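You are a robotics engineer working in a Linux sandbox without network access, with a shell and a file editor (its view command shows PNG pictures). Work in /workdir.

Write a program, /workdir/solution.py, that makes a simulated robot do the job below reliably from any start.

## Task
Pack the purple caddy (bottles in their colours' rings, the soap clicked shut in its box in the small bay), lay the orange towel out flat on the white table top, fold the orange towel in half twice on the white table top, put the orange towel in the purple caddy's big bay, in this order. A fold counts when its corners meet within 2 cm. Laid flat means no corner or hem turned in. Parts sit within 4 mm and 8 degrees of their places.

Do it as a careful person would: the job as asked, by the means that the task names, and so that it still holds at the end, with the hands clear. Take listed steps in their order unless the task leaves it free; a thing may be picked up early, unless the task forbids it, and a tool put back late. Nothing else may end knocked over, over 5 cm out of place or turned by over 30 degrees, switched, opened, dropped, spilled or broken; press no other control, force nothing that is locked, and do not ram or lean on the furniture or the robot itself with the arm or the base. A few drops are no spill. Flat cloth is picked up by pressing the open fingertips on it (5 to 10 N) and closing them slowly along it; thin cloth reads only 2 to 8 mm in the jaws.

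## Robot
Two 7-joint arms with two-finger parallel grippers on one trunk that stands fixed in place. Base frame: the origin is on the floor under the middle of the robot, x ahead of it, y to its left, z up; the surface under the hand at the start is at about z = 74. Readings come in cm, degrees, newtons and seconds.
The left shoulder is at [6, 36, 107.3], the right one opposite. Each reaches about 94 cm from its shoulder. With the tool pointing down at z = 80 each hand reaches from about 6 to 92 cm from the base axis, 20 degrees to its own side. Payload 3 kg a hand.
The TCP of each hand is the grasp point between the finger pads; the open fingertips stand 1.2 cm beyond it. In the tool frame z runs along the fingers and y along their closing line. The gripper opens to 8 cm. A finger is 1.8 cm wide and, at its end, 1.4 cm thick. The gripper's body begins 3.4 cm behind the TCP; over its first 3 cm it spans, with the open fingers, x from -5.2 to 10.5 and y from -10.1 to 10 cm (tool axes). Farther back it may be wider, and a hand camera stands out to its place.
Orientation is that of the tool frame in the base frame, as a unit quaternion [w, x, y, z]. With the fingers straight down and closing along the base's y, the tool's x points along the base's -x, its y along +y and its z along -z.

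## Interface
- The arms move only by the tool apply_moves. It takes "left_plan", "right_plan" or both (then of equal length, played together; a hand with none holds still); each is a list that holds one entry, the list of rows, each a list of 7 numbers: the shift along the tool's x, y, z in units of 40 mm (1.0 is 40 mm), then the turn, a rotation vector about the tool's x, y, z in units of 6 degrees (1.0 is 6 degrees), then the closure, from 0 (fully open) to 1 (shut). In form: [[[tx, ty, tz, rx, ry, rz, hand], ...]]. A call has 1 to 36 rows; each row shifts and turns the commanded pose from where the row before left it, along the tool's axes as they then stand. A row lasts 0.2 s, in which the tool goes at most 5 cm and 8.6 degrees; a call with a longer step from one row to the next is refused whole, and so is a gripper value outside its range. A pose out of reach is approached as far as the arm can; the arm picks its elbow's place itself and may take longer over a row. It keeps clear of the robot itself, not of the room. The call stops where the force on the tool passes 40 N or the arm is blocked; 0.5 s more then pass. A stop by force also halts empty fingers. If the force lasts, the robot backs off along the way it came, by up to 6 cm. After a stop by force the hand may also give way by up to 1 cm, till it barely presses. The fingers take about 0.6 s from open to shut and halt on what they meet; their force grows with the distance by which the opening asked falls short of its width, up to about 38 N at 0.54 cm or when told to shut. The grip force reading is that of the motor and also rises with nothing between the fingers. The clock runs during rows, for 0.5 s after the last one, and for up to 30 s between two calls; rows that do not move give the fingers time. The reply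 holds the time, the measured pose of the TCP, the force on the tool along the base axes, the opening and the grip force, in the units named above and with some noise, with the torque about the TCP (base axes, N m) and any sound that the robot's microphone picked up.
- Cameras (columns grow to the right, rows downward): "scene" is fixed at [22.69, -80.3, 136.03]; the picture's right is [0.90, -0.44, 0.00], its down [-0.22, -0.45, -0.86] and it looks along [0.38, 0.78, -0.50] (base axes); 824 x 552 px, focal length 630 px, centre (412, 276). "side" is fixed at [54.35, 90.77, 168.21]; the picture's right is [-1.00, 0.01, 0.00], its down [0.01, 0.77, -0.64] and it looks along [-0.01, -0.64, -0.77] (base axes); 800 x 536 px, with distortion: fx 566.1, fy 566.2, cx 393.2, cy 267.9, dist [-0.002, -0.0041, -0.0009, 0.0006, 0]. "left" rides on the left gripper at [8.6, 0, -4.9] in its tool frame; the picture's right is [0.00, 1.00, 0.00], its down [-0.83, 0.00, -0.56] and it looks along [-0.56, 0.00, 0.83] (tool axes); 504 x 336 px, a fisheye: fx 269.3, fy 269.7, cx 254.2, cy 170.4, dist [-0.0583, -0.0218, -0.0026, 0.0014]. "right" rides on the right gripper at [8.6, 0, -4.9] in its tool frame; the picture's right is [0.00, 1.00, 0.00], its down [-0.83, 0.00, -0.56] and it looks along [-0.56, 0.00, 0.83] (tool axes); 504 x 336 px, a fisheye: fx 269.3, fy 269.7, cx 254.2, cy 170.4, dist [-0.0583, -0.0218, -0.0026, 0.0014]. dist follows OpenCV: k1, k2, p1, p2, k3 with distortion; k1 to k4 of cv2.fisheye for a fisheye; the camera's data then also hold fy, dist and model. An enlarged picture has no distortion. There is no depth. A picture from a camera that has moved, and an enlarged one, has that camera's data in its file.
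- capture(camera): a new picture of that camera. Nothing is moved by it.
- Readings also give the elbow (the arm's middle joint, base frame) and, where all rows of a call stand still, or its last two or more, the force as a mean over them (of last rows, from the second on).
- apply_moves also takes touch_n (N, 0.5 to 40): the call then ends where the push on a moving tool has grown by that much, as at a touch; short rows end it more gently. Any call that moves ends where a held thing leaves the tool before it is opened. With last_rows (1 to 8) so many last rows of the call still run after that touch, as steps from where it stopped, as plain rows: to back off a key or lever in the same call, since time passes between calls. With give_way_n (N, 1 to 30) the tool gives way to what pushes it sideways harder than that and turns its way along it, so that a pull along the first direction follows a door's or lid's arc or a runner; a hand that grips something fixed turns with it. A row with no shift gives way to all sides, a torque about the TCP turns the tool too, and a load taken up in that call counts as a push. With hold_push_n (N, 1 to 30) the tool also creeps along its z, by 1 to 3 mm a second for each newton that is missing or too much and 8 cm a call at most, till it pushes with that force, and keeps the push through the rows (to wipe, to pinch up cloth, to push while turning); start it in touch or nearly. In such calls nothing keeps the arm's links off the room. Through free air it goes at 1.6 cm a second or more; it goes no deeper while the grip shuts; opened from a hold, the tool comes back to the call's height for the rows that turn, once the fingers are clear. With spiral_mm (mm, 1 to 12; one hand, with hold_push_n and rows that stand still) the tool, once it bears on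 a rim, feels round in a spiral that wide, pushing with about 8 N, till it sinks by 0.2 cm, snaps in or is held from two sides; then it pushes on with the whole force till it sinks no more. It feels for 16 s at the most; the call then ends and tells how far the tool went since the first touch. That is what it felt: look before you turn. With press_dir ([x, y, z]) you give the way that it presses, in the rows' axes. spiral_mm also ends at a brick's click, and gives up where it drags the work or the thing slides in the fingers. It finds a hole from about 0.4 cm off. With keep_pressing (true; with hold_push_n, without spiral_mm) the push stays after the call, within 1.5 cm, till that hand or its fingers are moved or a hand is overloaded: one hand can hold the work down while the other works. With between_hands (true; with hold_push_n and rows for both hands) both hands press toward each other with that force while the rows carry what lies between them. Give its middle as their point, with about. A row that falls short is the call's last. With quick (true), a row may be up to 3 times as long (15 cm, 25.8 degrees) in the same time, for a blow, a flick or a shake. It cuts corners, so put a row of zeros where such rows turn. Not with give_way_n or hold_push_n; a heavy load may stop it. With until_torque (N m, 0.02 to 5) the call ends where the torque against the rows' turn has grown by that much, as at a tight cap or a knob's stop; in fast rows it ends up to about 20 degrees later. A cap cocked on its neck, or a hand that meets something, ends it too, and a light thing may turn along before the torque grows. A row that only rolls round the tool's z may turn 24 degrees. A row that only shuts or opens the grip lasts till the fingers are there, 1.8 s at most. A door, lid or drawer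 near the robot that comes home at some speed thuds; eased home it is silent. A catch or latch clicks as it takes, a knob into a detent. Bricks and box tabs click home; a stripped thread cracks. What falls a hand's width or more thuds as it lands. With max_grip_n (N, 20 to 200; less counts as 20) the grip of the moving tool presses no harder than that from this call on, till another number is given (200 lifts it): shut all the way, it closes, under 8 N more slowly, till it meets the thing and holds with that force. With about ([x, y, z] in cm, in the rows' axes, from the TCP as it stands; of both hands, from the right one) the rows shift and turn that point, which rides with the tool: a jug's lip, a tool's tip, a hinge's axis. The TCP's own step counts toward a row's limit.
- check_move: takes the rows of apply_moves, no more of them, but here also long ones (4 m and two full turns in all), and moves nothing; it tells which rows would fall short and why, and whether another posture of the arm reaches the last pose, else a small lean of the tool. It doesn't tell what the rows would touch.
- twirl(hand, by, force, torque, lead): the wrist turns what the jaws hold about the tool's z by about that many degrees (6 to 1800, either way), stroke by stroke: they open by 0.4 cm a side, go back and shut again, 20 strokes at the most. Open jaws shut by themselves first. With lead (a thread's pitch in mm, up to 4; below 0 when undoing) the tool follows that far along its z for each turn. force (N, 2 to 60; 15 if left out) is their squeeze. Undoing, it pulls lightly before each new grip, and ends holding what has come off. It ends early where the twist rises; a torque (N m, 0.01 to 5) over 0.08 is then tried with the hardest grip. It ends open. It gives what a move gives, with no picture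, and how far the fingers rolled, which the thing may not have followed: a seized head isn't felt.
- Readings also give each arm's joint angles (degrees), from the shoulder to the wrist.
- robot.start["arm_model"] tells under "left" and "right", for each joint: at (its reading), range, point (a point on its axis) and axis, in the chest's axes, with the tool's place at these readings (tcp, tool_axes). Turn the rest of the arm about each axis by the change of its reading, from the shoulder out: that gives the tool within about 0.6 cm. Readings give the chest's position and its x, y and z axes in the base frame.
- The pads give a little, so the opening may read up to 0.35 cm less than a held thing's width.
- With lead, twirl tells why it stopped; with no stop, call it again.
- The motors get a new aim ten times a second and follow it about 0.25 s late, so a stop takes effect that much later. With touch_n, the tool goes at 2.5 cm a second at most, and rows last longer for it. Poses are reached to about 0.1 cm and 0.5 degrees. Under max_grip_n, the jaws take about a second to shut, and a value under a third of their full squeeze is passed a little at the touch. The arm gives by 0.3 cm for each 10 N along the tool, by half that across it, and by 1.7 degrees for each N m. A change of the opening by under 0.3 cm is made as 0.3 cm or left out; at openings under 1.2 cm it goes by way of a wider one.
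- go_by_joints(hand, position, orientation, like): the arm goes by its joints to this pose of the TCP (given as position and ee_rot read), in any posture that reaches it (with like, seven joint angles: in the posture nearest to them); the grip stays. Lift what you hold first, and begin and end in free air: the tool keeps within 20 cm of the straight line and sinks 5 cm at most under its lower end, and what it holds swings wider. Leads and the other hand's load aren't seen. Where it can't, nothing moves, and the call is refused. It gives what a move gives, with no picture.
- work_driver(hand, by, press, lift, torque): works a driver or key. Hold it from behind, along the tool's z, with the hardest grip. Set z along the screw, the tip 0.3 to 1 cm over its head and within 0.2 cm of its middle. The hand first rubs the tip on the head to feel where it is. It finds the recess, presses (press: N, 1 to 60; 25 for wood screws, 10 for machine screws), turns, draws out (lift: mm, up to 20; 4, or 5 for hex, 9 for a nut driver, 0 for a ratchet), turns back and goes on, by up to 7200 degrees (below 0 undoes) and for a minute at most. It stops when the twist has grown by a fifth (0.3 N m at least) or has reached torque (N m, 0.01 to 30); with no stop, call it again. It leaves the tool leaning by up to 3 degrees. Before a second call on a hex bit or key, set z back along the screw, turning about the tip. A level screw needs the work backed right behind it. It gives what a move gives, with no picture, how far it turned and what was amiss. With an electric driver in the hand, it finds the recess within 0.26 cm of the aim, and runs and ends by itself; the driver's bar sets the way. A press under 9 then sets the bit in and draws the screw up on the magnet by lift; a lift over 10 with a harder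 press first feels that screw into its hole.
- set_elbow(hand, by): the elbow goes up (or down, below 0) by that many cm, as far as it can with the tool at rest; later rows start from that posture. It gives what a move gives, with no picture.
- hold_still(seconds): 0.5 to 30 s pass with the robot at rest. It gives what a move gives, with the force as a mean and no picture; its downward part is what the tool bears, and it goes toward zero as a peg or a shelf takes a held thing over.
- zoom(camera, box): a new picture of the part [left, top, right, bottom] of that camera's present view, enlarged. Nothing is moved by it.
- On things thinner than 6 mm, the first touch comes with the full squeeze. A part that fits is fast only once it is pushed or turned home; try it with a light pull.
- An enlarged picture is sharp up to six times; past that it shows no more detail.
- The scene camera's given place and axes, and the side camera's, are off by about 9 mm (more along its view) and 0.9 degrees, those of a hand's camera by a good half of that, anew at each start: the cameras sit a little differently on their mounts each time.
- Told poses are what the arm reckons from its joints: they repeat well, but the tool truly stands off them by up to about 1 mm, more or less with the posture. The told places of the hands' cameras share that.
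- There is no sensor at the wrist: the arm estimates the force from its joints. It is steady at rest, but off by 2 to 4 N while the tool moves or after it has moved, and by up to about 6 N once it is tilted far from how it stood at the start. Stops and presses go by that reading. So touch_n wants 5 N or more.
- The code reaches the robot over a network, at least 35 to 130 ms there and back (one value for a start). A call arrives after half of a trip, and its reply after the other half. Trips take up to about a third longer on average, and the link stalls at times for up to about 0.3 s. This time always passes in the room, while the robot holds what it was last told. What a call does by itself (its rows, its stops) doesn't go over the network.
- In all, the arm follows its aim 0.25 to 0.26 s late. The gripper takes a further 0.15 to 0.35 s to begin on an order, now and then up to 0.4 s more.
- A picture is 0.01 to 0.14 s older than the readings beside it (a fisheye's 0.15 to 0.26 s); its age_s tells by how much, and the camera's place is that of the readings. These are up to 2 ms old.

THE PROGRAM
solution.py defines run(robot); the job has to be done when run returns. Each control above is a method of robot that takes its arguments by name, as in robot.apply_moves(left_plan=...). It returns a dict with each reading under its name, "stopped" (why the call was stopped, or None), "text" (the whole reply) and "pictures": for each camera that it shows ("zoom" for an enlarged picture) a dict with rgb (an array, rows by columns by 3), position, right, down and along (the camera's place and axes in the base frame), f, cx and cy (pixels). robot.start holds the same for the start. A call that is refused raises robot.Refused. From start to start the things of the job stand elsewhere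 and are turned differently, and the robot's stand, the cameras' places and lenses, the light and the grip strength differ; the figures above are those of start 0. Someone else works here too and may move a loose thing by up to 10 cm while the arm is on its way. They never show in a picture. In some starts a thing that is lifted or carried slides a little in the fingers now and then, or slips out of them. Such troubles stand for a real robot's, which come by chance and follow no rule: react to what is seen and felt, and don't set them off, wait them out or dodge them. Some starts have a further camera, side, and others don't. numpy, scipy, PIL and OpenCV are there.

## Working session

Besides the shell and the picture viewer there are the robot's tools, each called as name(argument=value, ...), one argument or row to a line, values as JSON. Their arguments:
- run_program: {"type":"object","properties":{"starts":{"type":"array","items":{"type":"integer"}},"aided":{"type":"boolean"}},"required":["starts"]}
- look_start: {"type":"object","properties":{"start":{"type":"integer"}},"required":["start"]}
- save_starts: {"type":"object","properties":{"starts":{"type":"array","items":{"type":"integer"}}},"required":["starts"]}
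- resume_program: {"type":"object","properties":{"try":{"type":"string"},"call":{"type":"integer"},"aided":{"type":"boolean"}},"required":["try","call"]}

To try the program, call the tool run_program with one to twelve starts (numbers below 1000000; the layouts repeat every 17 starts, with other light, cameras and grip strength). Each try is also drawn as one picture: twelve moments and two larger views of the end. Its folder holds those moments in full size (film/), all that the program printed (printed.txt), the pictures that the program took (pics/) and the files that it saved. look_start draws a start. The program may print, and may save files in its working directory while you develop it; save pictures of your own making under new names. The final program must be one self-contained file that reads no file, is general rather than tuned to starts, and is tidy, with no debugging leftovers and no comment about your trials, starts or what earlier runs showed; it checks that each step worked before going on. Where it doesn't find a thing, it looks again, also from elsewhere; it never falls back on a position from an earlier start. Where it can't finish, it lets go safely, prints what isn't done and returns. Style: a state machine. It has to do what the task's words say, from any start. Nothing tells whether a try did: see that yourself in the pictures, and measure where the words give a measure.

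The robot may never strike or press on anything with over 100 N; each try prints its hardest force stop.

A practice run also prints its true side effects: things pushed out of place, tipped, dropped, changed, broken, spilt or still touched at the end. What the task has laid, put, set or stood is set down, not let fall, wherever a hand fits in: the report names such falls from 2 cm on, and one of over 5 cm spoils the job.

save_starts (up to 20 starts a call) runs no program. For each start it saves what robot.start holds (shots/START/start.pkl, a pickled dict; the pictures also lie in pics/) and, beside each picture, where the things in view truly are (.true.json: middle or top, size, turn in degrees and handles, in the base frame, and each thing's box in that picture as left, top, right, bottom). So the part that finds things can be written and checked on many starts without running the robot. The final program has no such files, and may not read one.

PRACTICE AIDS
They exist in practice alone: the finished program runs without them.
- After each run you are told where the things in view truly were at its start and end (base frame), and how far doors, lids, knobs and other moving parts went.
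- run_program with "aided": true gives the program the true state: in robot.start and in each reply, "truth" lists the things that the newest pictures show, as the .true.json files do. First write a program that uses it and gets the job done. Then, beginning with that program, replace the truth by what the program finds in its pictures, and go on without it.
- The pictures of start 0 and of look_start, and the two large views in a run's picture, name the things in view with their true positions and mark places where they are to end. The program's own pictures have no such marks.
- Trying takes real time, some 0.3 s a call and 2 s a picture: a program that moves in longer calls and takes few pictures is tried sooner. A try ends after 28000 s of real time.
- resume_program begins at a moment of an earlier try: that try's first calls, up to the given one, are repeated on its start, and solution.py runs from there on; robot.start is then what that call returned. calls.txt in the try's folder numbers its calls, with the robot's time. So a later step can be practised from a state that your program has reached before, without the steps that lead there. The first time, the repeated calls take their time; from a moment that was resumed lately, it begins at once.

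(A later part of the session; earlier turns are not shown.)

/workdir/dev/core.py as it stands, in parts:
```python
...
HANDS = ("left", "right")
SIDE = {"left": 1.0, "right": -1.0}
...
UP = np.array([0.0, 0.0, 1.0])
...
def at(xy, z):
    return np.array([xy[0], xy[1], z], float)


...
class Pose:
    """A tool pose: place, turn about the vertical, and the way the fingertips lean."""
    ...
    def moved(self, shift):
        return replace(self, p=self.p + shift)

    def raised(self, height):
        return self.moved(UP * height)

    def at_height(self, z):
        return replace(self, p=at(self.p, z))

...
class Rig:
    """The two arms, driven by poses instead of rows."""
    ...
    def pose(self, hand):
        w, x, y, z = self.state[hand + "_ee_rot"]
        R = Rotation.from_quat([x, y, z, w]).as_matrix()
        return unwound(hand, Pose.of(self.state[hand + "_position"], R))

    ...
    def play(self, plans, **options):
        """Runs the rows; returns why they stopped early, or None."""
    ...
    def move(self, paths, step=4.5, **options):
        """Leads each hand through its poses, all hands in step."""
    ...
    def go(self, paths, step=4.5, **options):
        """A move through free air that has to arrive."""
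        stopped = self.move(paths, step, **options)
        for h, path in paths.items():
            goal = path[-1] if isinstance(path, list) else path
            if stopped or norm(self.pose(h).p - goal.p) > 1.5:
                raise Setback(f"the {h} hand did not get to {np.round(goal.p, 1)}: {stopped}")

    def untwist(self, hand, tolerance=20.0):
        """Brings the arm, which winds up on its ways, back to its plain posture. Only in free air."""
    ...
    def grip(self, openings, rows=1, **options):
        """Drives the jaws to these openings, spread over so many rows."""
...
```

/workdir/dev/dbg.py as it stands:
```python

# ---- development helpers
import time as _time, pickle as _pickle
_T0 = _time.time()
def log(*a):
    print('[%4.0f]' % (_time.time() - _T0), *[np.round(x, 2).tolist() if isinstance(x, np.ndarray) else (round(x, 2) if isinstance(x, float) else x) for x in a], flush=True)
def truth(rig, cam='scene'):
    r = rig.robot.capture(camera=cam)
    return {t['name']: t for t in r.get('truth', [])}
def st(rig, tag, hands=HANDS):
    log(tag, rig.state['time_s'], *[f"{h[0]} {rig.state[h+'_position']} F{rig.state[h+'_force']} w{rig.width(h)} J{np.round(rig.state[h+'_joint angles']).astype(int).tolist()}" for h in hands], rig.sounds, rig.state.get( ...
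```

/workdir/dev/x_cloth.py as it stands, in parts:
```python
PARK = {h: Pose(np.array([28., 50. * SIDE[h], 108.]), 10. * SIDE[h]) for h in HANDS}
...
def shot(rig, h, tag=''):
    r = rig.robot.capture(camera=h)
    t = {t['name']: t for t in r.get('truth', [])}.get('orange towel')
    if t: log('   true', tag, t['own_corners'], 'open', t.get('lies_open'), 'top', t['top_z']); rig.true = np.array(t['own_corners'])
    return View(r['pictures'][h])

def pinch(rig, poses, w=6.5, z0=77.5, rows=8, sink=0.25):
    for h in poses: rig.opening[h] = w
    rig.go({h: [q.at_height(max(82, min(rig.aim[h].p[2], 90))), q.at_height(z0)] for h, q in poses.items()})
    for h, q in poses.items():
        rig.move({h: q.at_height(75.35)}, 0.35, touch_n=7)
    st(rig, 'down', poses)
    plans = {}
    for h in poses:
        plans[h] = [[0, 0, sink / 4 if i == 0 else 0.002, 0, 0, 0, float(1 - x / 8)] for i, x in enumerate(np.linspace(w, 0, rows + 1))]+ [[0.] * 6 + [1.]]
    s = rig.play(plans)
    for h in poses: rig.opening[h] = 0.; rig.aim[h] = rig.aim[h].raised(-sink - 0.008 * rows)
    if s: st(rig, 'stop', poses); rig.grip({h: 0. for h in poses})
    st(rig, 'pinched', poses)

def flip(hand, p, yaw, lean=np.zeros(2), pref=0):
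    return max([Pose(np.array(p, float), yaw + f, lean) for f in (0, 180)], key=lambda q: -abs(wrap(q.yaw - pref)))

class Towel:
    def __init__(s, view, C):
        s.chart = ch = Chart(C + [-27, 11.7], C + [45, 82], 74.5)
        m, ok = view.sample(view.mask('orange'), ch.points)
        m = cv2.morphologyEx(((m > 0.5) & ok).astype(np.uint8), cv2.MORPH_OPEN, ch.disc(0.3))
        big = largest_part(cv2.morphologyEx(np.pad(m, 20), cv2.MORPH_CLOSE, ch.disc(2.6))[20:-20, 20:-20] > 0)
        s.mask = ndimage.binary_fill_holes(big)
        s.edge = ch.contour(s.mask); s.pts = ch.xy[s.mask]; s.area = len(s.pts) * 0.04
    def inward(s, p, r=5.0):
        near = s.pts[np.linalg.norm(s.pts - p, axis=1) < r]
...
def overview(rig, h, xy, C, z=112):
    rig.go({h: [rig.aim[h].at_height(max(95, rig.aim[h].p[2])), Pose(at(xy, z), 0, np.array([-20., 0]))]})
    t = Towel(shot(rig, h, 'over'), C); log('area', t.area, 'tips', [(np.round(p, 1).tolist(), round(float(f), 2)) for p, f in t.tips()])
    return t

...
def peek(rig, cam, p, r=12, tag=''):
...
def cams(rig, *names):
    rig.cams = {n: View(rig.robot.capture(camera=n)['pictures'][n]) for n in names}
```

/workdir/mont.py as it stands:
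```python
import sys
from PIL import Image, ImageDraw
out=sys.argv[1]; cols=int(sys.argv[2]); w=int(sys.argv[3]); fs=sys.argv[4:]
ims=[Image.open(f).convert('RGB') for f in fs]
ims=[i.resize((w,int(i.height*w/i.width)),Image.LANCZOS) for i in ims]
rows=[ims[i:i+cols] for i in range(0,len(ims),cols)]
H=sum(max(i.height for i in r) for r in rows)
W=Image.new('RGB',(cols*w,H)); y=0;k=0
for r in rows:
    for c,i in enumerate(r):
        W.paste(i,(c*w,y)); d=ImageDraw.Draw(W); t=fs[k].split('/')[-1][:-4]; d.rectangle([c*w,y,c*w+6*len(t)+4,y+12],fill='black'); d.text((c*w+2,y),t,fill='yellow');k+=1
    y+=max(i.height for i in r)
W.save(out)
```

```bash
cd /workdir; python - <<'EOF'
s = open('dev/x_cloth.py').read()
a = s.index('def pinch('); b = s.index('def flip(')
s = s[:a] + '''def pinch(rig, poses, w=6.5, z0=77.5, rows=8, sink=0.25):
    for h in poses: rig.opening[h] = w
    rig.go({h: q.at_height(max(84, min(rig.aim[h].p[2], 90))) for h, q in poses.items()})
    for h in poses: rig.untwist(h)
    rig.go({h: q.at_height(z0) for h, q in poses.items()})
    for h, q in poses.items():
        rig.move({h: q.at_height(75.35)}, 0.35, touch_n=7)
    st(rig, 'down', poses)
    rig.move({h: rig.aim[h].raised(-sink) for h in poses}); st(rig, 'sunk', poses)
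    plans = {h: [[0, 0, 0.001, 0, 0, 0, float(1 - x / 8)] for x in np.linspace(w, 0, rows + 1)[1:]] + [[0.] * 6 + [1.]] for h in poses}
    s = rig.play(plans)
    for h in poses: rig.opening[h] = 0.
    if s:
        st(rig, 'stop', poses); rig.grip({h: 0. for h in poses})
        for h in poses: rig.aim[h] = rig.pose(h)
    st(rig, 'pinched', poses)

def press(rig, P, z0=78., extra=0.1):
    for h in P: rig.opening[h] = 0.
    rig.go({h: P[h].at_height(86) for h in P})
    for h in P: rig.untwist(h)
    rig.go({h: P[h].at_height(z0) for h in P})
    for h in P: rig.move({h: P[h].at_height(75.4)}, 0.35, touch_n=7)
    rig.move({h: rig.aim[h].raised(-extra) for h in P}); st(rig, 'press', P)

''' + s[b:]
open('dev/x_cloth.py','w').write(s)
EOF
cat dev/core.py dev/view.py dev/dbg.py dev/x_cloth.py - > solution.py <<'EOF'

def run(robot):
    rig = Rig(robot); C = np.array([58., -20.])
    cams(rig, 'side', 'scene')
    P = {'left': Pose(np.array([63.5, 45., 76]), -90), 'right': Pose(np.array([63., 5.5, 76]), 90)}
    rig.go({h: P[h].at_height(95) for h in HANDS})
    press(rig, P)
    rig.move({h: rig.aim[h].moved([7.5, 0, 0]) for h in HANDS}, 1.0); st(rig, 'slid')
    rig.go({h: rig.aim[h].raised(10) for h in HANDS})
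    shot(rig, 'left', 'flat')
    T = rig.true[:, :2]
    near = {'right': T[0], 'left': T[3]}; far = {'right': T[1], 'left': T[2]}
    IN, E, W = 3.0, 2.5, 6.5
    G = {h: Pose(at(far[h] + [-E, -SIDE[h] * IN], 76), -90 * SIDE[h]) for h in HANDS}
    pinch(rig, G, W)
    shot(rig, 'left', 'pinched')
    a = {h: rig.aim[h].p for h in HANDS}
    T = rig.true[:, :2]; near = {'right': T[0], 'left': T[3]}
    b = {h: at(near[h] + [5.0, -SIDE[h] * IN], 76.8) for h in HANDS}
    def arc(h, s):
        p = a[h] + (b[h] - a[h]) * (1 - np.cos(np.pi * s)) / 2 + UP * 6. * np.sin(np.pi * s)
        return Pose(p, G[h].yaw)
    rig.go({h: [arc(h, s) for s in np.linspace(0.1, 0.5, 5)] for h in HANDS}, 2); st(rig, 'mid')
    shot(rig, 'left', 'mid'); shot(rig, 'right', 'mid')
    rig.go({h: [arc(h, s) for s in np.linspace(0.6, 1, 5)] for h in HANDS}, 2); st(rig, 'end')
    peek(rig, 'side', rig.aim['left'].p, 14, 'end'); shot(rig, 'left')
    rig.grip({h: 2.5 for h in HANDS})
    peek(rig, 'side', rig.aim['left'].p, 14, 'open')
    rig.go({h: [rig.aim[h].moved([-3, 0, 1.]), rig.aim[h].moved([-7, 0, 3]), rig.aim[h].moved([-7, 0, 10])] for h in HANDS}, 1)
    peek(rig, 'side', b['left'], 14, 'away')
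    rig.go({h: [rig.aim[h].raised(10), PARK[h] if h == 'right' else rig.aim[h].raised(10)] for h in HANDS})
    t = overview(rig, 'left', [62, 26], C)
    peek(rig, 'scene', b['right'], 14, 'away')
EOF
```

```text
(no output)
```

resume_program(
  try="013_start0",
  call=213,
  aided=true,
)

```text
start 0: the program ran to its end; ended at 461 s after 34 calls; force stops 0; side effects: none; picture: runs/018_start0/film.png
truly, at the start (base frame, cm): soap box middle [48.9, 44.8, 75.8], turned 101.0 degrees; soap bar middle [59.1, 49.7, 75.7], turned 12.0 degrees; shampoo bottle middle [39.5, 53.9, 79.5], turned -143.0 degrees; rinse bottle middle [40.2, 32.2, 79.5], turned 154.0 degrees; soap box lid middle [60.2, 36.6, 75.3], turned 179.0 degrees; orange towel middle [62.9, 10.8, 76.5], its own corners [[58.4, 23.5, 75.6], [63.6, 11.7, 74.3], [70.8, -1.9, 74.3], [59.1, 18.1, 79.2]], 24% lying open; white table top top [68.5, 12.5, 74.0], turned -90.0 degrees; purple caddy's big bay top [61.4, -20.0, 74.5], turned -90.0 degrees; bath caddy middle [58.0, -20.0, 76.9], turned -90.0 degrees
truly, at the end (base frame, cm): soap box middle [41.4, -14.2, 76.3], turned 88.0 degrees; shampoo bottle middle [41.6, -22.3, 80.0], turned 125.0 degrees; rinse bottle middle [41.1, -28.5, 80.0], turned -29.0 degrees; soap box lid middle [41.5, -14.3, 79.0], turned 88.0 degrees; orange towel middle [54.7, 25.3, 74.7], its own corners [[48.5, 2.6, 74.3], [47.6, 2.9, 75.0], [48.4, 47.8, 74.5], [50.0, 48.4, 74.3]], 50% lying open; white table top top [68.5, 12.5, 74.0], turned -90.0 degrees; purple caddy's big bay top [61.3, -21.1, 74.5], turned -92.0 degrees
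truly, parts that move: floor fan vanes turns from 0 (shut) to 180 (open) degrees: 0 at the start, 0 to 0 on the way, 0 at the end
 1.6, 4.8] w0.0 J[35, 53, 2, 86, -2, 41, -53]  None
[  26] slid 419.8 l [70.98, 44.99, 75.69] F[-0.3, 0.3, 3.2] w0.0 J[-9, 46, 2, 100, -2, 34, -96] r [70.5, 5.52, 75.69] F[-1.2, 1.0, 3.3] w0.0 J[32, 66, 2, 61, -2, 54, -57]  None
[  29]    true flat [[45.9, 2.8, 74.3], [73.4, 2.6, 75.0], [74.4, 47.8, 74.3], [46.6, 48.7, 74.3]] open 1.0 top 75.0
[  37] down 427.9 l [71.99, 44.78, 75.72] F[1.1, -1.0, 1.7] w6.53 J[-10, 47, 2, 98, -3, 35, -96] r [70.91, 5.56, 75.66] F[-0.4, 0.2, 1.9] w6.53 J[31, 67, 2, 59, -3, 54, -56]  stopped in row 7 (right hand): the force on the tool changed by as much as was asked; the 
[  38] sunk 428.7 l [71.99, 44.78, 75.61] F[-0.4, -1.3, 4.6] w6.55 J[-10, 47, 2, 97, -3, 36, -96] r [70.92, 5.57, 75.61] F[-0.3, 0.8, 5.5] w6.53 J[31, 67, 2, 59, -3, 54, -56]  None
[  56] pinched 438.0 l [72.03, 44.75, 75.84] F[-2.1, -1.3, 7.1] w0.75 J[-10, 47, 2, 98, -3, 35, -95] r [70.87, 5.64, 75.6] F[-0.4, 2.3, 4.9] w1.18 J[31, 67, 3, 59, -3, 54, -56]  None
[  57]    true pinched [[48.5, 2.6, 74.3], [72.8, 3.6, 74.5], [73.5, 47.1, 75.0], [49.2, 48.4, 74.3]] open 0.92 top 76.1
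[  62] mid 440.6 l [63.09, 45.02, 82.32] F[1.4, -0.9, -0.1] w0.72 J[-12, 28, 3, 121, -3, 31, -96] r [62.14, 5.58, 82.02] F[-0.6, 0.8, -0.5] w1.15 J[33, 45, 4, 90, -4, 45, -51]  None
[  63]    true mid [[48.5, 2.6, 74.3], [64.1, 3.6, 80.9], [64.5, 47.5, 81.6], [49.2, 48.4, 74.3]] open 0.6 top 82.5
[  64]    true mid [[48.5, 2.6, 74.3], [64.1, 3.6, 80.9], [64.5, 47.5, 81.6], [49.2, 48.4, 74.3]] open 0.6 top 82.5
[  69] end 443.2 l [54.23, 45.37, 77.19] F[1.3, -1.4, 0.6] w0.72 J[-14, 26, 2, 137, -4, 17, -97] r [53.52, 5.58, 76.68] F[1.3, 1.1, 1.9] w1.15 J[37, 41, 4, 107, -5, 32, -45]  None
[  70]    true end [[48.5, 2.6, 74.3], [55.2, 3.4, 75.5], [55.6, 47.8, 76.5], [49.9, 48.4, 74.3]] open 0.5 top 77.2
[  71]    true  [[48.5, 2.6, 74.3], [55.2, 3.4, 75.5], [55.6, 47.8, 76.5], [49.9, 48.4, 74.3]] open 0.5 top 77.2
[  82]    true open [[48.5, 2.6, 74.3], [55.6, 3.3, 76.2], [55.7, 47.7, 77.0], [50.0, 48.4, 74.3]] open 0.49 top 77.3
[  89]    true away [[48.5, 2.6, 74.3], [47.6, 2.9, 75.0], [48.4, 47.8, 74.5], [50.0, 48.4, 74.3]] open 0.5 top 76.2
[  94]    true over [[48.5, 2.6, 74.3], [47.6, 2.9, 75.0], [48.4, 47.8, 74.5], [50.0, 48.4, 74.3]] open 0.5 top 76.2
[  95] area 616.48 tips [([60.8, 3.1], 0.27), ([47.0, 3.7], 0.28), ([61.0, 48.1], 0.29), ([47.6, 47.3], 0.29)]
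[  96]    true away [[48.5, 2.6, 74.3], [47.6, 2.9, 75.0], [48.4, 47.8, 74.5], [50.0, 48.4, 74.3]] open 0.5 top 76.2
```

```bash
cd /workdir; python mont.py /tmp/m.png 3 560 $(ls runs/018_start0/pics/*.png | tail -9); tail -1 runs/018_start0/calls.txt
```

```text
247 461.1 s zoom
```

View /tmp/m.png

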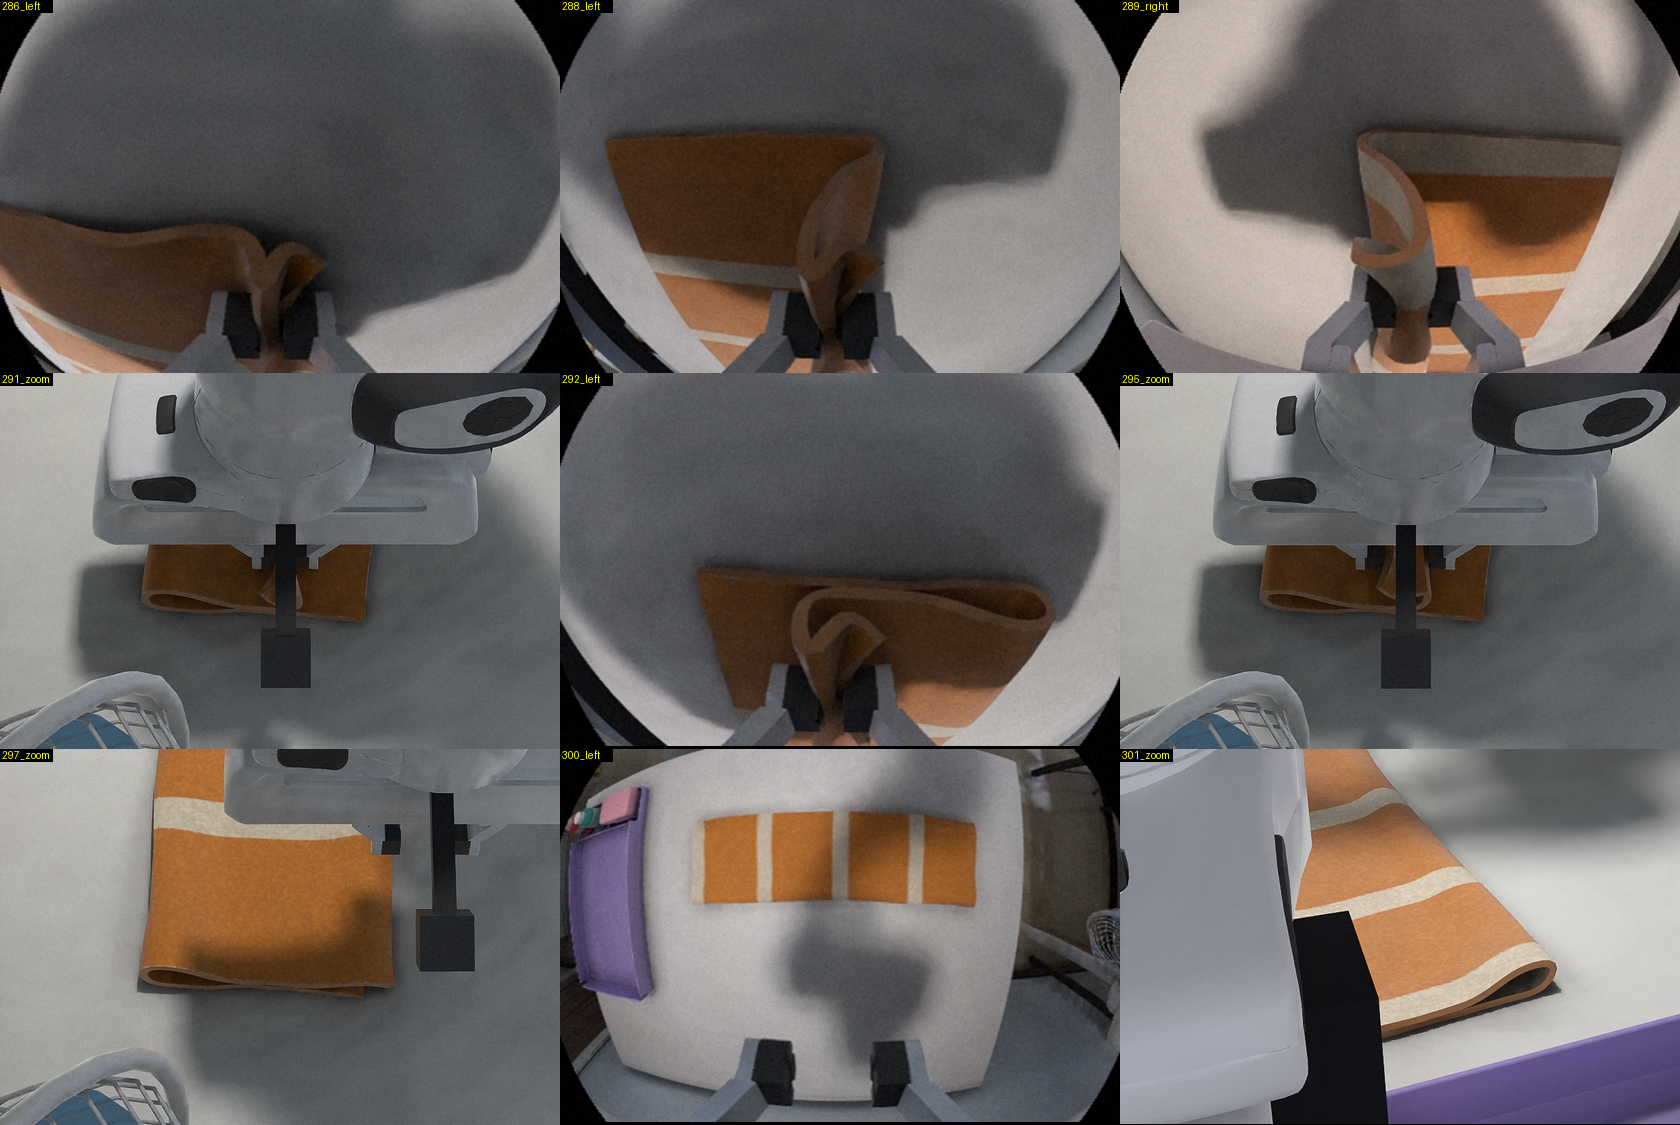

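```bash
cd /workdir; cat dev/core.py dev/view.py dev/dbg.py dev/x_cloth.py - > solution.py <<'EOF'

def run(robot):
    rig = Rig(robot); C = np.array([58., -21.])
    cams(rig, 'side', 'scene')
    h = 'left'
    E, W = 2.5, 6.5
    G = Pose(np.array([54.5, 48.1 - E, 76]), 0)
    rig.go({h: G.at_height(95)})
    pinch(rig, {h: G}, W, z0=78.5)
    shot(rig, 'left', 'pinched'); peek(rig, 'side', G.p, 14, 'pinched')
    a = rig.aim[h].p
    T = rig.true[:, :2]
    b = np.array([54.2, (T[0, 1] + T[1, 1]) / 2 + 5.75, 77.8])
    def arc(s):
        return Pose(a + (b - a) * (1 - np.cos(np.pi * s)) / 2 + UP * 12. * np.sin(np.pi * s), 0)
    rig.go({h: [arc(s) for s in np.linspace(0.1, 0.5, 5)]}, 2); st(rig, 'mid', [h])
    shot(rig, 'left', 'mid'); peek(rig, 'side', rig.aim['left'].p - [0, 0, 5], 20, 'mid')
    rig.go({h: [arc(s) for s in np.linspace(0.6, 1, 5)]}, 2); st(rig, 'end', [h])
    peek(rig, 'scene', rig.aim['left'].p, 16, 'end'); shot(rig, 'left')
    rig.grip({h: 3.0})
    shot(rig, 'left', 'open')
    rig.go({h: [rig.aim[h].moved([0, -3, 1.]), rig.aim[h].moved([0, -7, 3]), rig.aim[h].moved([0, -7, 10])]}, 1)
    shot(rig, 'left', 'away')
    t = overview(rig, 'left', [58, 14], C, 100)
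    peek(rig, 'scene', b, 16, 'away')
EOF
```

```text
(no output)
```

resume_program(
  try="018_start0",
  call=247,
  aided=true,
)

```text
start 0: the program ran to its end; ended at 496 s after 23 calls; force stops 0; side effects: none; picture: runs/019_start0/film.png
truly, at the start (base frame, cm): soap box middle [48.9, 44.8, 75.8], turned 101.0 degrees; soap bar middle [59.1, 49.7, 75.7], turned 12.0 degrees; shampoo bottle middle [39.5, 53.9, 79.5], turned -143.0 degrees; rinse bottle middle [40.2, 32.2, 79.5], turned 154.0 degrees; soap box lid middle [60.2, 36.6, 75.3], turned 179.0 degrees; orange towel middle [62.9, 10.8, 76.5], its own corners [[58.4, 23.5, 75.6], [63.6, 11.7, 74.3], [70.8, -1.9, 74.3], [59.1, 18.1, 79.2]], 24% lying open; white table top top [68.5, 12.5, 74.0], turned -90.0 degrees; purple caddy's big bay top [61.4, -20.0, 74.5], turned -90.0 degrees; bath caddy middle [58.0, -20.0, 76.9], turned -90.0 degrees
truly, at the end (base frame, cm): soap box middle [41.4, -14.2, 76.3], turned 88.0 degrees; shampoo bottle middle [41.6, -22.3, 80.0], turned 125.0 degrees; rinse bottle middle [41.1, -28.5, 80.0], turned -29.0 degrees; soap box lid middle [41.5, -14.3, 79.0], turned 88.0 degrees; orange towel middle [54.5, 15.6, 75.2], its own corners [[48.3, 5.4, 74.3], [47.4, 5.6, 74.9], [47.8, 4.0, 75.5], [49.2, 5.4, 76.1]], 27% lying open; white table top top [68.5, 12.5, 74.0], turned -90.0 degrees; purple caddy's big bay top [61.3, -21.1, 74.5], turned -92.0 degrees; bath caddy middle [57.9, -21.0, 76.9], turned -92.0 degrees
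truly, parts that move: floor fan vanes turns from 0 (shut) to 180 (open) degrees: 0 at the start, 0 to 0 on the way, 0 at the end
[  92] down 469.1 l [54.65, 45.52, 75.91] F[0.5, -0.1, 2.8] w6.45 J[-16, 28, 4, 136, -5, 16, -8]  stopped in row 10 (left hand): the force on the tool changed by as much as was asked; the 
[  93] sunk 469.9 l [54.63, 45.53, 75.79] F[0.0, -1.0, 6.0] w6.47 J[-16, 29, 4, 136, -5, 16, -8]  None
[ 119] pinched 479.6 l [54.65, 45.43, 75.84] F[0.1, -1.9, 6.4] w0.9 J[-16, 28, 4, 136, -6, 16, -8]  None
[ 120]    true pinched [[48.2, 5.4, 74.3], [47.4, 5.7, 75.0], [50.2, 49.2, 75.1], [50.9, 48.5, 74.3]] open 0.49 top 77.1
[ 121]    true pinched [[48.2, 5.4, 74.3], [47.4, 5.7, 75.0], [50.2, 49.2, 75.1], [50.9, 48.5, 74.3]] open 0.49 top 77.1
[ 132] mid 483.3 l [54.18, 28.33, 88.46] F[1.6, 0.5, -0.9] w0.88 J[-3, 8, 12, 140, -4, 32, 12]  None
[ 134]    true mid [[48.2, 5.4, 74.3], [47.4, 5.7, 75.0], [49.4, 31.8, 88.2], [50.3, 30.0, 84.6]] open 0.31 top 89.7
[ 135]    true mid [[48.2, 5.4, 74.3], [47.4, 5.7, 75.0], [49.5, 31.9, 88.2], [50.3, 30.1, 84.5]] open 0.31 top 89.7
[ 146] end 487.0 l [54.0, 11.22, 77.57] F[0.0, -0.9, 3.4] w0.88 J[15, 30, 11, 127, -14, 23, 37]  None
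[ 147]    true end [[48.2, 5.4, 74.3], [47.4, 5.7, 74.9], [48.4, 13.6, 77.5], [50.2, 14.3, 76.6]] open 0.26 top 79.3
[ 148]    true  [[48.2, 5.4, 74.3], [47.4, 5.7, 74.9], [48.4, 13.6, 77.5], [50.2, 14.3, 76.6]] open 0.26 top 79.3
[ 156]    true open [[48.3, 5.5, 74.3], [47.4, 5.7, 74.8], [48.3, 13.5, 78.4], [50.1, 14.8, 76.7]] open 0.26 top 79.6
[ 165]    true away [[48.3, 5.4, 74.3], [47.4, 5.6, 74.9], [47.8, 4.0, 75.5], [49.2, 5.4, 76.1]] open 0.27 top 78.8
[ 168]    true over [[48.3, 5.4, 74.3], [47.4, 5.6, 74.9], [47.8, 4.0, 75.5], [49.2, 5.4, 76.1]] open 0.27 top 78.8
[ 168] area 331.92 tips [([47.6, 26.3], 0.28), ([47.4, 2.9], 0.29), ([62.0, 4.1], 0.29), ([61.6, 25.1], 0.3)]
[ 169]    true away [[48.3, 5.4, 74.3], [47.4, 5.6, 74.9], [47.8, 4.0, 75.5], [49.2, 5.4, 76.1]] open 0.27 top 78.8
```

```bash
cd /workdir; d=$(ls -d runs/* | tail -1); python mont.py /tmp/m.png 3 560 $(ls $d/pics/*.png | tail -10); tail -1 $d/calls.txt; head -c 2500 $d/printed.txt
```

```text
270 496.1 s zoom
[  92] down 469.1 l [54.65, 45.52, 75.91] F[0.5, -0.1, 2.8] w6.45 J[-16, 28, 4, 136, -5, 16, -8]  stopped in row 10 (left hand): the force on the tool changed by as much as was asked; the 
[  93] sunk 469.9 l [54.63, 45.53, 75.79] F[0.0, -1.0, 6.0] w6.47 J[-16, 29, 4, 136, -5, 16, -8]  None
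[ 119] pinched 479.6 l [54.65, 45.43, 75.84] F[0.1, -1.9, 6.4] w0.9 J[-16, 28, 4, 136, -6, 16, -8]  None
[ 120]    true pinched [[48.2, 5.4, 74.3], [47.4, 5.7, 75.0], [50.2, 49.2, 75.1], [50.9, 48.5, 74.3]] open 0.49 top 77.1
[ 121]    true pinched [[48.2, 5.4, 74.3], [47.4, 5.7, 75.0], [50.2, 49.2, 75.1], [50.9, 48.5, 74.3]] open 0.49 top 77.1
[ 132] mid 483.3 l [54.18, 28.33, 88.46] F[1.6, 0.5, -0.9] w0.88 J[-3, 8, 12, 140, -4, 32, 12]  None
[ 134]    true mid [[48.2, 5.4, 74.3], [47.4, 5.7, 75.0], [49.4, 31.8, 88.2], [50.3, 30.0, 84.6]] open 0.31 top 89.7
[ 135]    true mid [[48.2, 5.4, 74.3], [47.4, 5.7, 75.0], [49.5, 31.9, 88.2], [50.3, 30.1, 84.5]] open 0.31 top 89.7
[ 146] end 487.0 l [54.0, 11.22, 77.57] F[0.0, -0.9, 3.4] w0.88 J[15, 30, 11, 127, -14, 23, 37]  None
[ 147]    true end [[48.2, 5.4, 74.3], [47.4, 5.7, 74.9], [48.4, 13.6, 77.5], [50.2, 14.3, 76.6]] open 0.26 top 79.3
[ 148]    true  [[48.2, 5.4, 74.3], [47.4, 5.7, 74.9], [48.4, 13.6, 77.5], [50.2, 14.3, 76.6]] open 0.26 top 79.3
[ 156]    true open [[48.3, 5.5, 74.3], [47.4, 5.7, 74.8], [48.3, 13.5, 78.4], [50.1, 14.8, 76.7]] open 0.26 top 79.6
[ 165]    true away [[48.3, 5.4, 74.3], [47.4, 5.6, 74.9], [47.8, 4.0, 75.5], [49.2, 5.4, 76.1]] open 0.27 top 78.8
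[ 168]    true over [[48.3, 5.4, 74.3], [47.4, 5.6, 74.9], [47.8, 4.0, 75.5], [49.2, 5.4, 76.1]] open 0.27 top 78.8
[ 168] area 331.92 tips [([47.6, 26.3], 0.28), ([47.4, 2.9], 0.29), ([62.0, 4.1], 0.29), ([61.6, 25.1], 0.3)]
[ 169]    true away [[48.3, 5.4, 74.3], [47.4, 5.6, 74.9], [47.8, 4.0, 75.5], [49.2, 5.4, 76.1]] open 0.27 top 78.8
```

View /tmp/m.png

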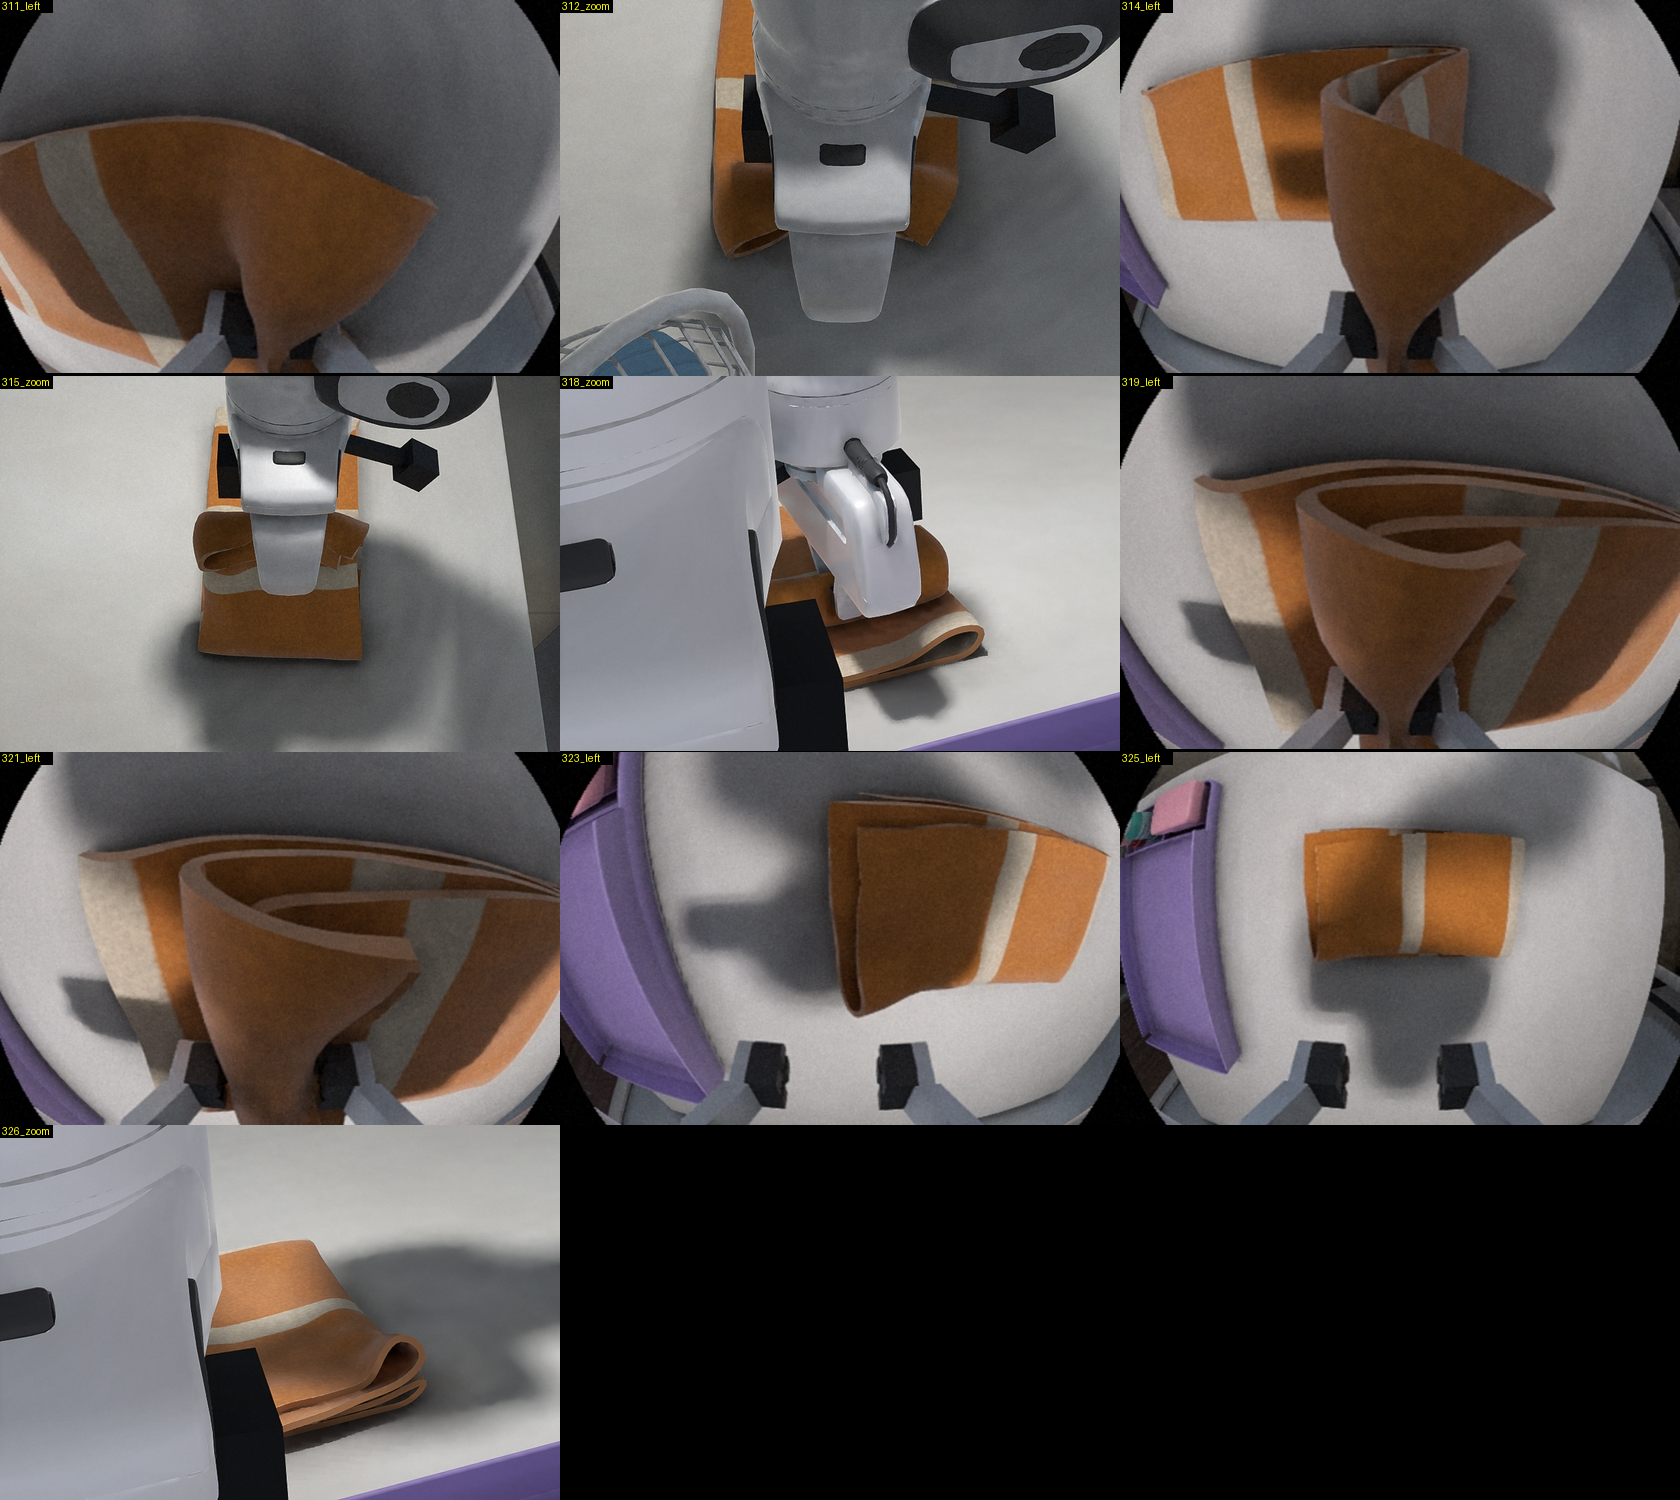

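```bash
cd /workdir
cat dev/core.py dev/view.py dev/dbg.py dev/x_cloth.py - > solution.py <<'EOF'

def run(robot):
    rig = Rig(robot); C = np.array([58., -21.])
    cams(rig, 'side', 'scene')
    rig.go({'left': PARK['left']})
    h = 'right'
    E, W = 3.0, 8.0
    G = Pose(np.array([54.5, 27.3 - E, 76]), 0, np.array([8., 0]))
    rig.go({h: G.at_height(100)})
    rig.opening[h] = W; rig.go({h: G.at_height(88)}); shot(rig, h, 'before')
    pinch(rig, {h: G}, W, z0=80.)
    shot(rig, h, 'pinched'); peek(rig, 'side', G.p, 14, 'pinched')
    a = rig.aim[h]
    rig.go({h: [a.moved([0, -1, 5]), a.moved([0, -5, 11]), a.moved([0, -12, 16]), a.moved([0, -14, 26])]}, 2); st(rig, 'up', [h])
    peek(rig, 'side', rig.aim[h].p - [0, 0, 10], 20, 'up')
    rig.go({h: Pose(np.array([C[0] - 5, C[1], 101]), -90)}, 2); st(rig, 'over', [h])
    peek(rig, 'side', rig.aim[h].p - [0, 0, 12], 25, 'over'); shot(rig, h)
    rig.go({h: [Pose(np.array([C[0] + x, C[1], z]), -90) for x, z in ((-5, 93), (-2, 90), (3, 85), (6.5, 81), (8, 79))]}, 2); st(rig, 'down', [h])
    peek(rig, 'side', [C[0] + 2, C[1], 78], 25, 'down'); shot(rig, h)
    rig.grip({h: 5.0})
    shot(rig, h, 'open')
    rig.go({h: [rig.aim[h].moved([3, 0, 1.]), rig.aim[h].moved([7, 0, 3]), rig.aim[h].moved([7, 0, 10])]}, 1)
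    shot(rig, h, 'away')
    rig.go({h: Pose(at(C + [8, 0], 100), 0, np.array([-15., 0]))}); shot(rig, h)
    peek(rig, 'side', [C[0] + 2, C[1], 78], 25, 'end')
EOF
```

```text
(no output)
```

resume_program(
  try="019_start0",
  call=270,
  aided=true,
)

```text
start 0: the program ran to its end; ended at 540 s after 29 calls; force stops 0; side effects: none; picture: runs/020_start0/film.png
truly, at the start (base frame, cm): soap box middle [48.9, 44.8, 75.8], turned 101.0 degrees; soap bar middle [59.1, 49.7, 75.7], turned 12.0 degrees; shampoo bottle middle [39.5, 53.9, 79.5], turned -143.0 degrees; rinse bottle middle [40.2, 32.2, 79.5], turned 154.0 degrees; soap box lid middle [60.2, 36.6, 75.3], turned 179.0 degrees; orange towel middle [62.9, 10.8, 76.5], its own corners [[58.4, 23.5, 75.6], [63.6, 11.7, 74.3], [70.8, -1.9, 74.3], [59.1, 18.1, 79.2]], 24% lying open; white table top top [68.5, 12.5, 74.0], turned -90.0 degrees; purple caddy's big bay top [61.4, -20.0, 74.5], turned -90.0 degrees; bath caddy middle [58.0, -20.0, 76.9], turned -90.0 degrees
truly, at the end (base frame, cm): soap box middle [41.4, -14.2, 76.3], turned 88.0 degrees; shampoo bottle middle [41.6, -22.3, 80.0], turned 125.0 degrees; rinse bottle middle [41.1, -28.5, 80.0], turned -29.0 degrees; soap box lid middle [41.5, -14.3, 79.0], turned 88.0 degrees; orange towel middle [60.6, -20.8, 76.3], its own corners [[56.9, -16.5, 74.8], [54.8, -13.2, 74.8], [51.5, -13.8, 74.8], [52.1, -13.9, 75.5]], 22% lying open; white table top top [68.5, 12.5, 74.0], turned -90.0 degrees; purple caddy's big bay top [61.3, -21.1, 74.5], turned -92.0 degrees; bath caddy middle [57.9, -21.0, 76.9], turned -92.0 degrees
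truly, parts that move: floor fan vanes turns from 0 (shut) to 180 (open) degrees: 0 at the start, 0 to 0 on the way, 0 at the end
[  99]    true before [[48.3, 5.4, 74.3], [47.4, 5.6, 74.9], [47.8, 4.0, 75.5], [49.2, 5.4, 76.1]] open 0.27 top 78.8
[ 109] down 513.4 r [54.53, 24.37, 76.63] F[-0.7, -0.5, 3.6] w7.97 J[55, 63, -4, 65, -5, 47, 56]  stopped in row 14 (right hand): the force on the tool changed by as much as was asked; the
[ 111] sunk 514.2 r [54.52, 24.35, 76.54] F[0.2, 1.4, 6.5] w7.95 J[55, 63, -4, 66, -5, 47, 56]  None
[ 125] pinched 518.2 r [54.53, 24.36, 76.61] F[0.6, 0.0, 6.1] w1.2 J[54, 63, -3, 66, -5, 46, 56]  None
[ 126]    true pinched [[48.2, 8.3, 74.3], [47.4, 8.4, 74.9], [47.9, 7.0, 75.5], [49.2, 8.4, 76.1]] open 0.23 top 79.0
[ 128]    true pinched [[48.2, 8.3, 74.3], [47.4, 8.4, 74.9], [47.9, 7.0, 75.5], [49.2, 8.4, 76.1]] open 0.23 top 79.0
[ 147] up 522.9 r [54.41, 10.04, 102.07] F[0.8, 0.4, -1.1] w1.18 J[48, 20, -4, 100, -5, 54, 48]  None
[ 150]    true up [[49.5, 10.2, 80.7], [48.2, 8.7, 83.3], [48.9, 7.8, 83.2], [49.2, 6.7, 85.6]] open 0.08 top 104.1
[ 167] over 526.8 r [52.98, -21.34, 100.46] F[0.3, 1.0, -1.4] w1.15 J[35, -5, -18, 135, -2, 50, 108]  None
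[ 168]    true over [[55.2, -16.5, 76.8], [53.2, -13.6, 82.0], [51.7, -14.6, 81.7], [50.0, -14.7, 84.3]] open 0.08 top 102.6
[ 170]    true  [[55.5, -16.7, 76.8], [52.5, -14.0, 81.9], [51.3, -14.6, 81.7], [50.2, -14.7, 84.2]] open 0.08 top 102.6
[ 184] down 530.9 r [66.0, -20.89, 78.94] F[-1.5, 0.3, 2.0] w1.15 J[28, 38, -14, 110, 17, 34, 93]  None
[ 185]    true down [[56.9, -16.5, 74.8], [54.9, -13.3, 74.8], [51.6, -13.8, 74.8], [52.1, -13.9, 75.5]] open 0.2 top 81.1
[ 187]    true  [[56.9, -16.5, 74.8], [54.9, -13.3, 74.8], [51.6, -13.8, 74.8], [52.1, -13.9, 75.5]] open 0.2 top 81.1
[ 193]    true open [[56.9, -16.5, 74.8], [54.8, -13.2, 74.8], [51.5, -13.8, 74.8], [52.1, -13.9, 75.5]] open 0.21 top 79.8
[ 200]    true away [[56.9, -16.5, 74.8], [54.8, -13.2, 74.8], [51.5, -13.8, 74.8], [52.1, -13.9, 75.5]] open 0.22 top 79.1
[ 203]    true  [[56.9, -16.5, 74.8], [54.8, -13.2, 74.8], [51.5, -13.8, 74.8], [52.1, -13.9, 75.5]] open 0.22 top 79.1
[ 204]    true end [[56.9, -16.5, 74.8], [54.8, -13.2, 74.8], [51.5, -13.8, 74.8], [52.1, -13.9, 75.5]] open 0.22 top 79.1
```

```bash
cd /workdir; d=$(ls -d runs/* | tail -1); python mont.py /tmp/m.png 4 440 $(ls $d/pics/*.png | tail -12); tail -1 $d/calls.txt
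```

```text
299 539.8 s zoom
```

View /tmp/m.png

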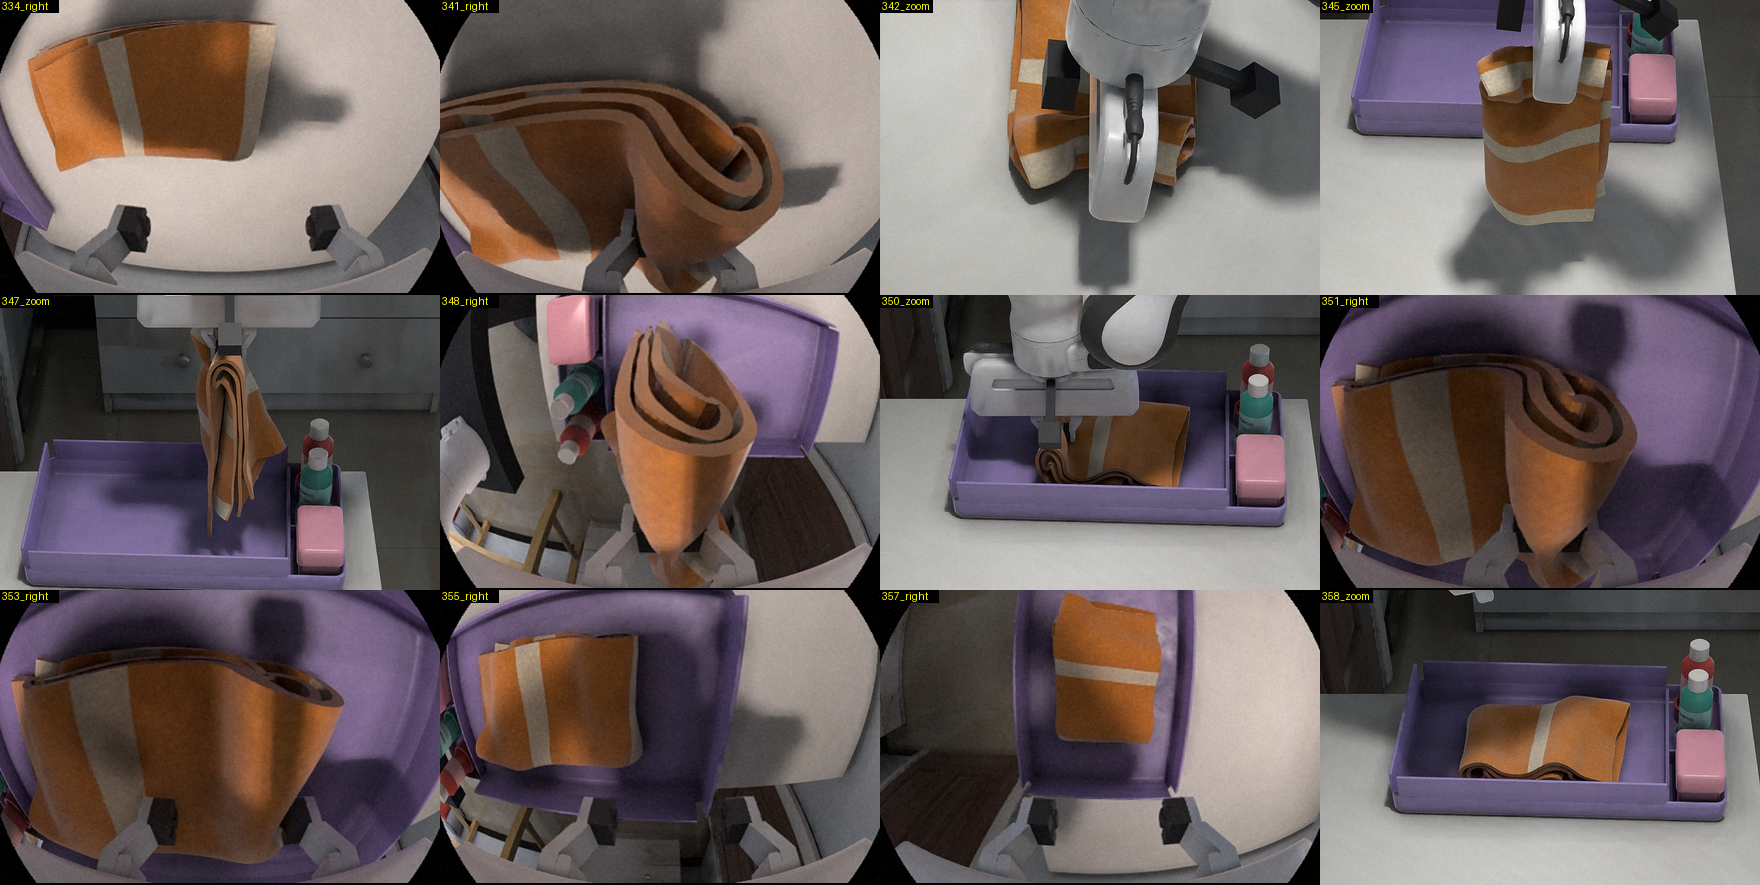

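```bash
cd /workdir; cat dev/core.py dev/view.py dev/dbg.py dev/x_cloth.py - > solution.py <<'EOF'

def run(robot):
    rig = Rig(robot); C = np.array([58., -21.])
    cams(rig, 'side', 'scene')
    rig.go({'left': PARK['left']})
    h = 'right'
    W = 8.0
    G = Pose(np.array([54.5, 15.8, 76]), 90)
    rig.go({h: G.at_height(100)})
    pinch(rig, {h: G}, W, z0=80.)
    shot(rig, h, 'pinched'); peek(rig, 'side', G.p, 16, 'pinched')
    a = rig.aim[h]
    rig.go({h: [a.moved([0, 0, 16])]}, 1.5); st(rig, 'up', [h])
    peek(rig, 'side', rig.aim[h].p - [0, 0, 5], 20, 'up')
    rig.go({h: [Pose(np.array([C[0] + 2, C[1], 94]), 0)]}, 2); st(rig, 'over', [h])
    peek(rig, 'side', rig.aim[h].p - [0, 0, 9], 25, 'over'); shot(rig, h)
    rig.go({h: [Pose(np.array([C[0] + x, C[1], z]), 0) for x, z in ((2, 84), (4, 77.6))]}, 1); st(rig, 'down', [h])
    peek(rig, 'side', [C[0] + 2, C[1], 78], 25, 'down'); shot(rig, h)
    rig.grip({h: 8.0}, 3)
    shot(rig, h, 'open')
    rig.go({h: [rig.aim[h].moved([0, 0, 12])]}, 1)
    shot(rig, h, 'away')
    rig.go({h: Pose(at(C + [8, 0], 100), 0, np.array([-15., 0]))}); shot(rig, h)
    peek(rig, 'side', [C[0] + 2, C[1], 78], 25, 'end')
EOF
```

```text
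(no output)
```

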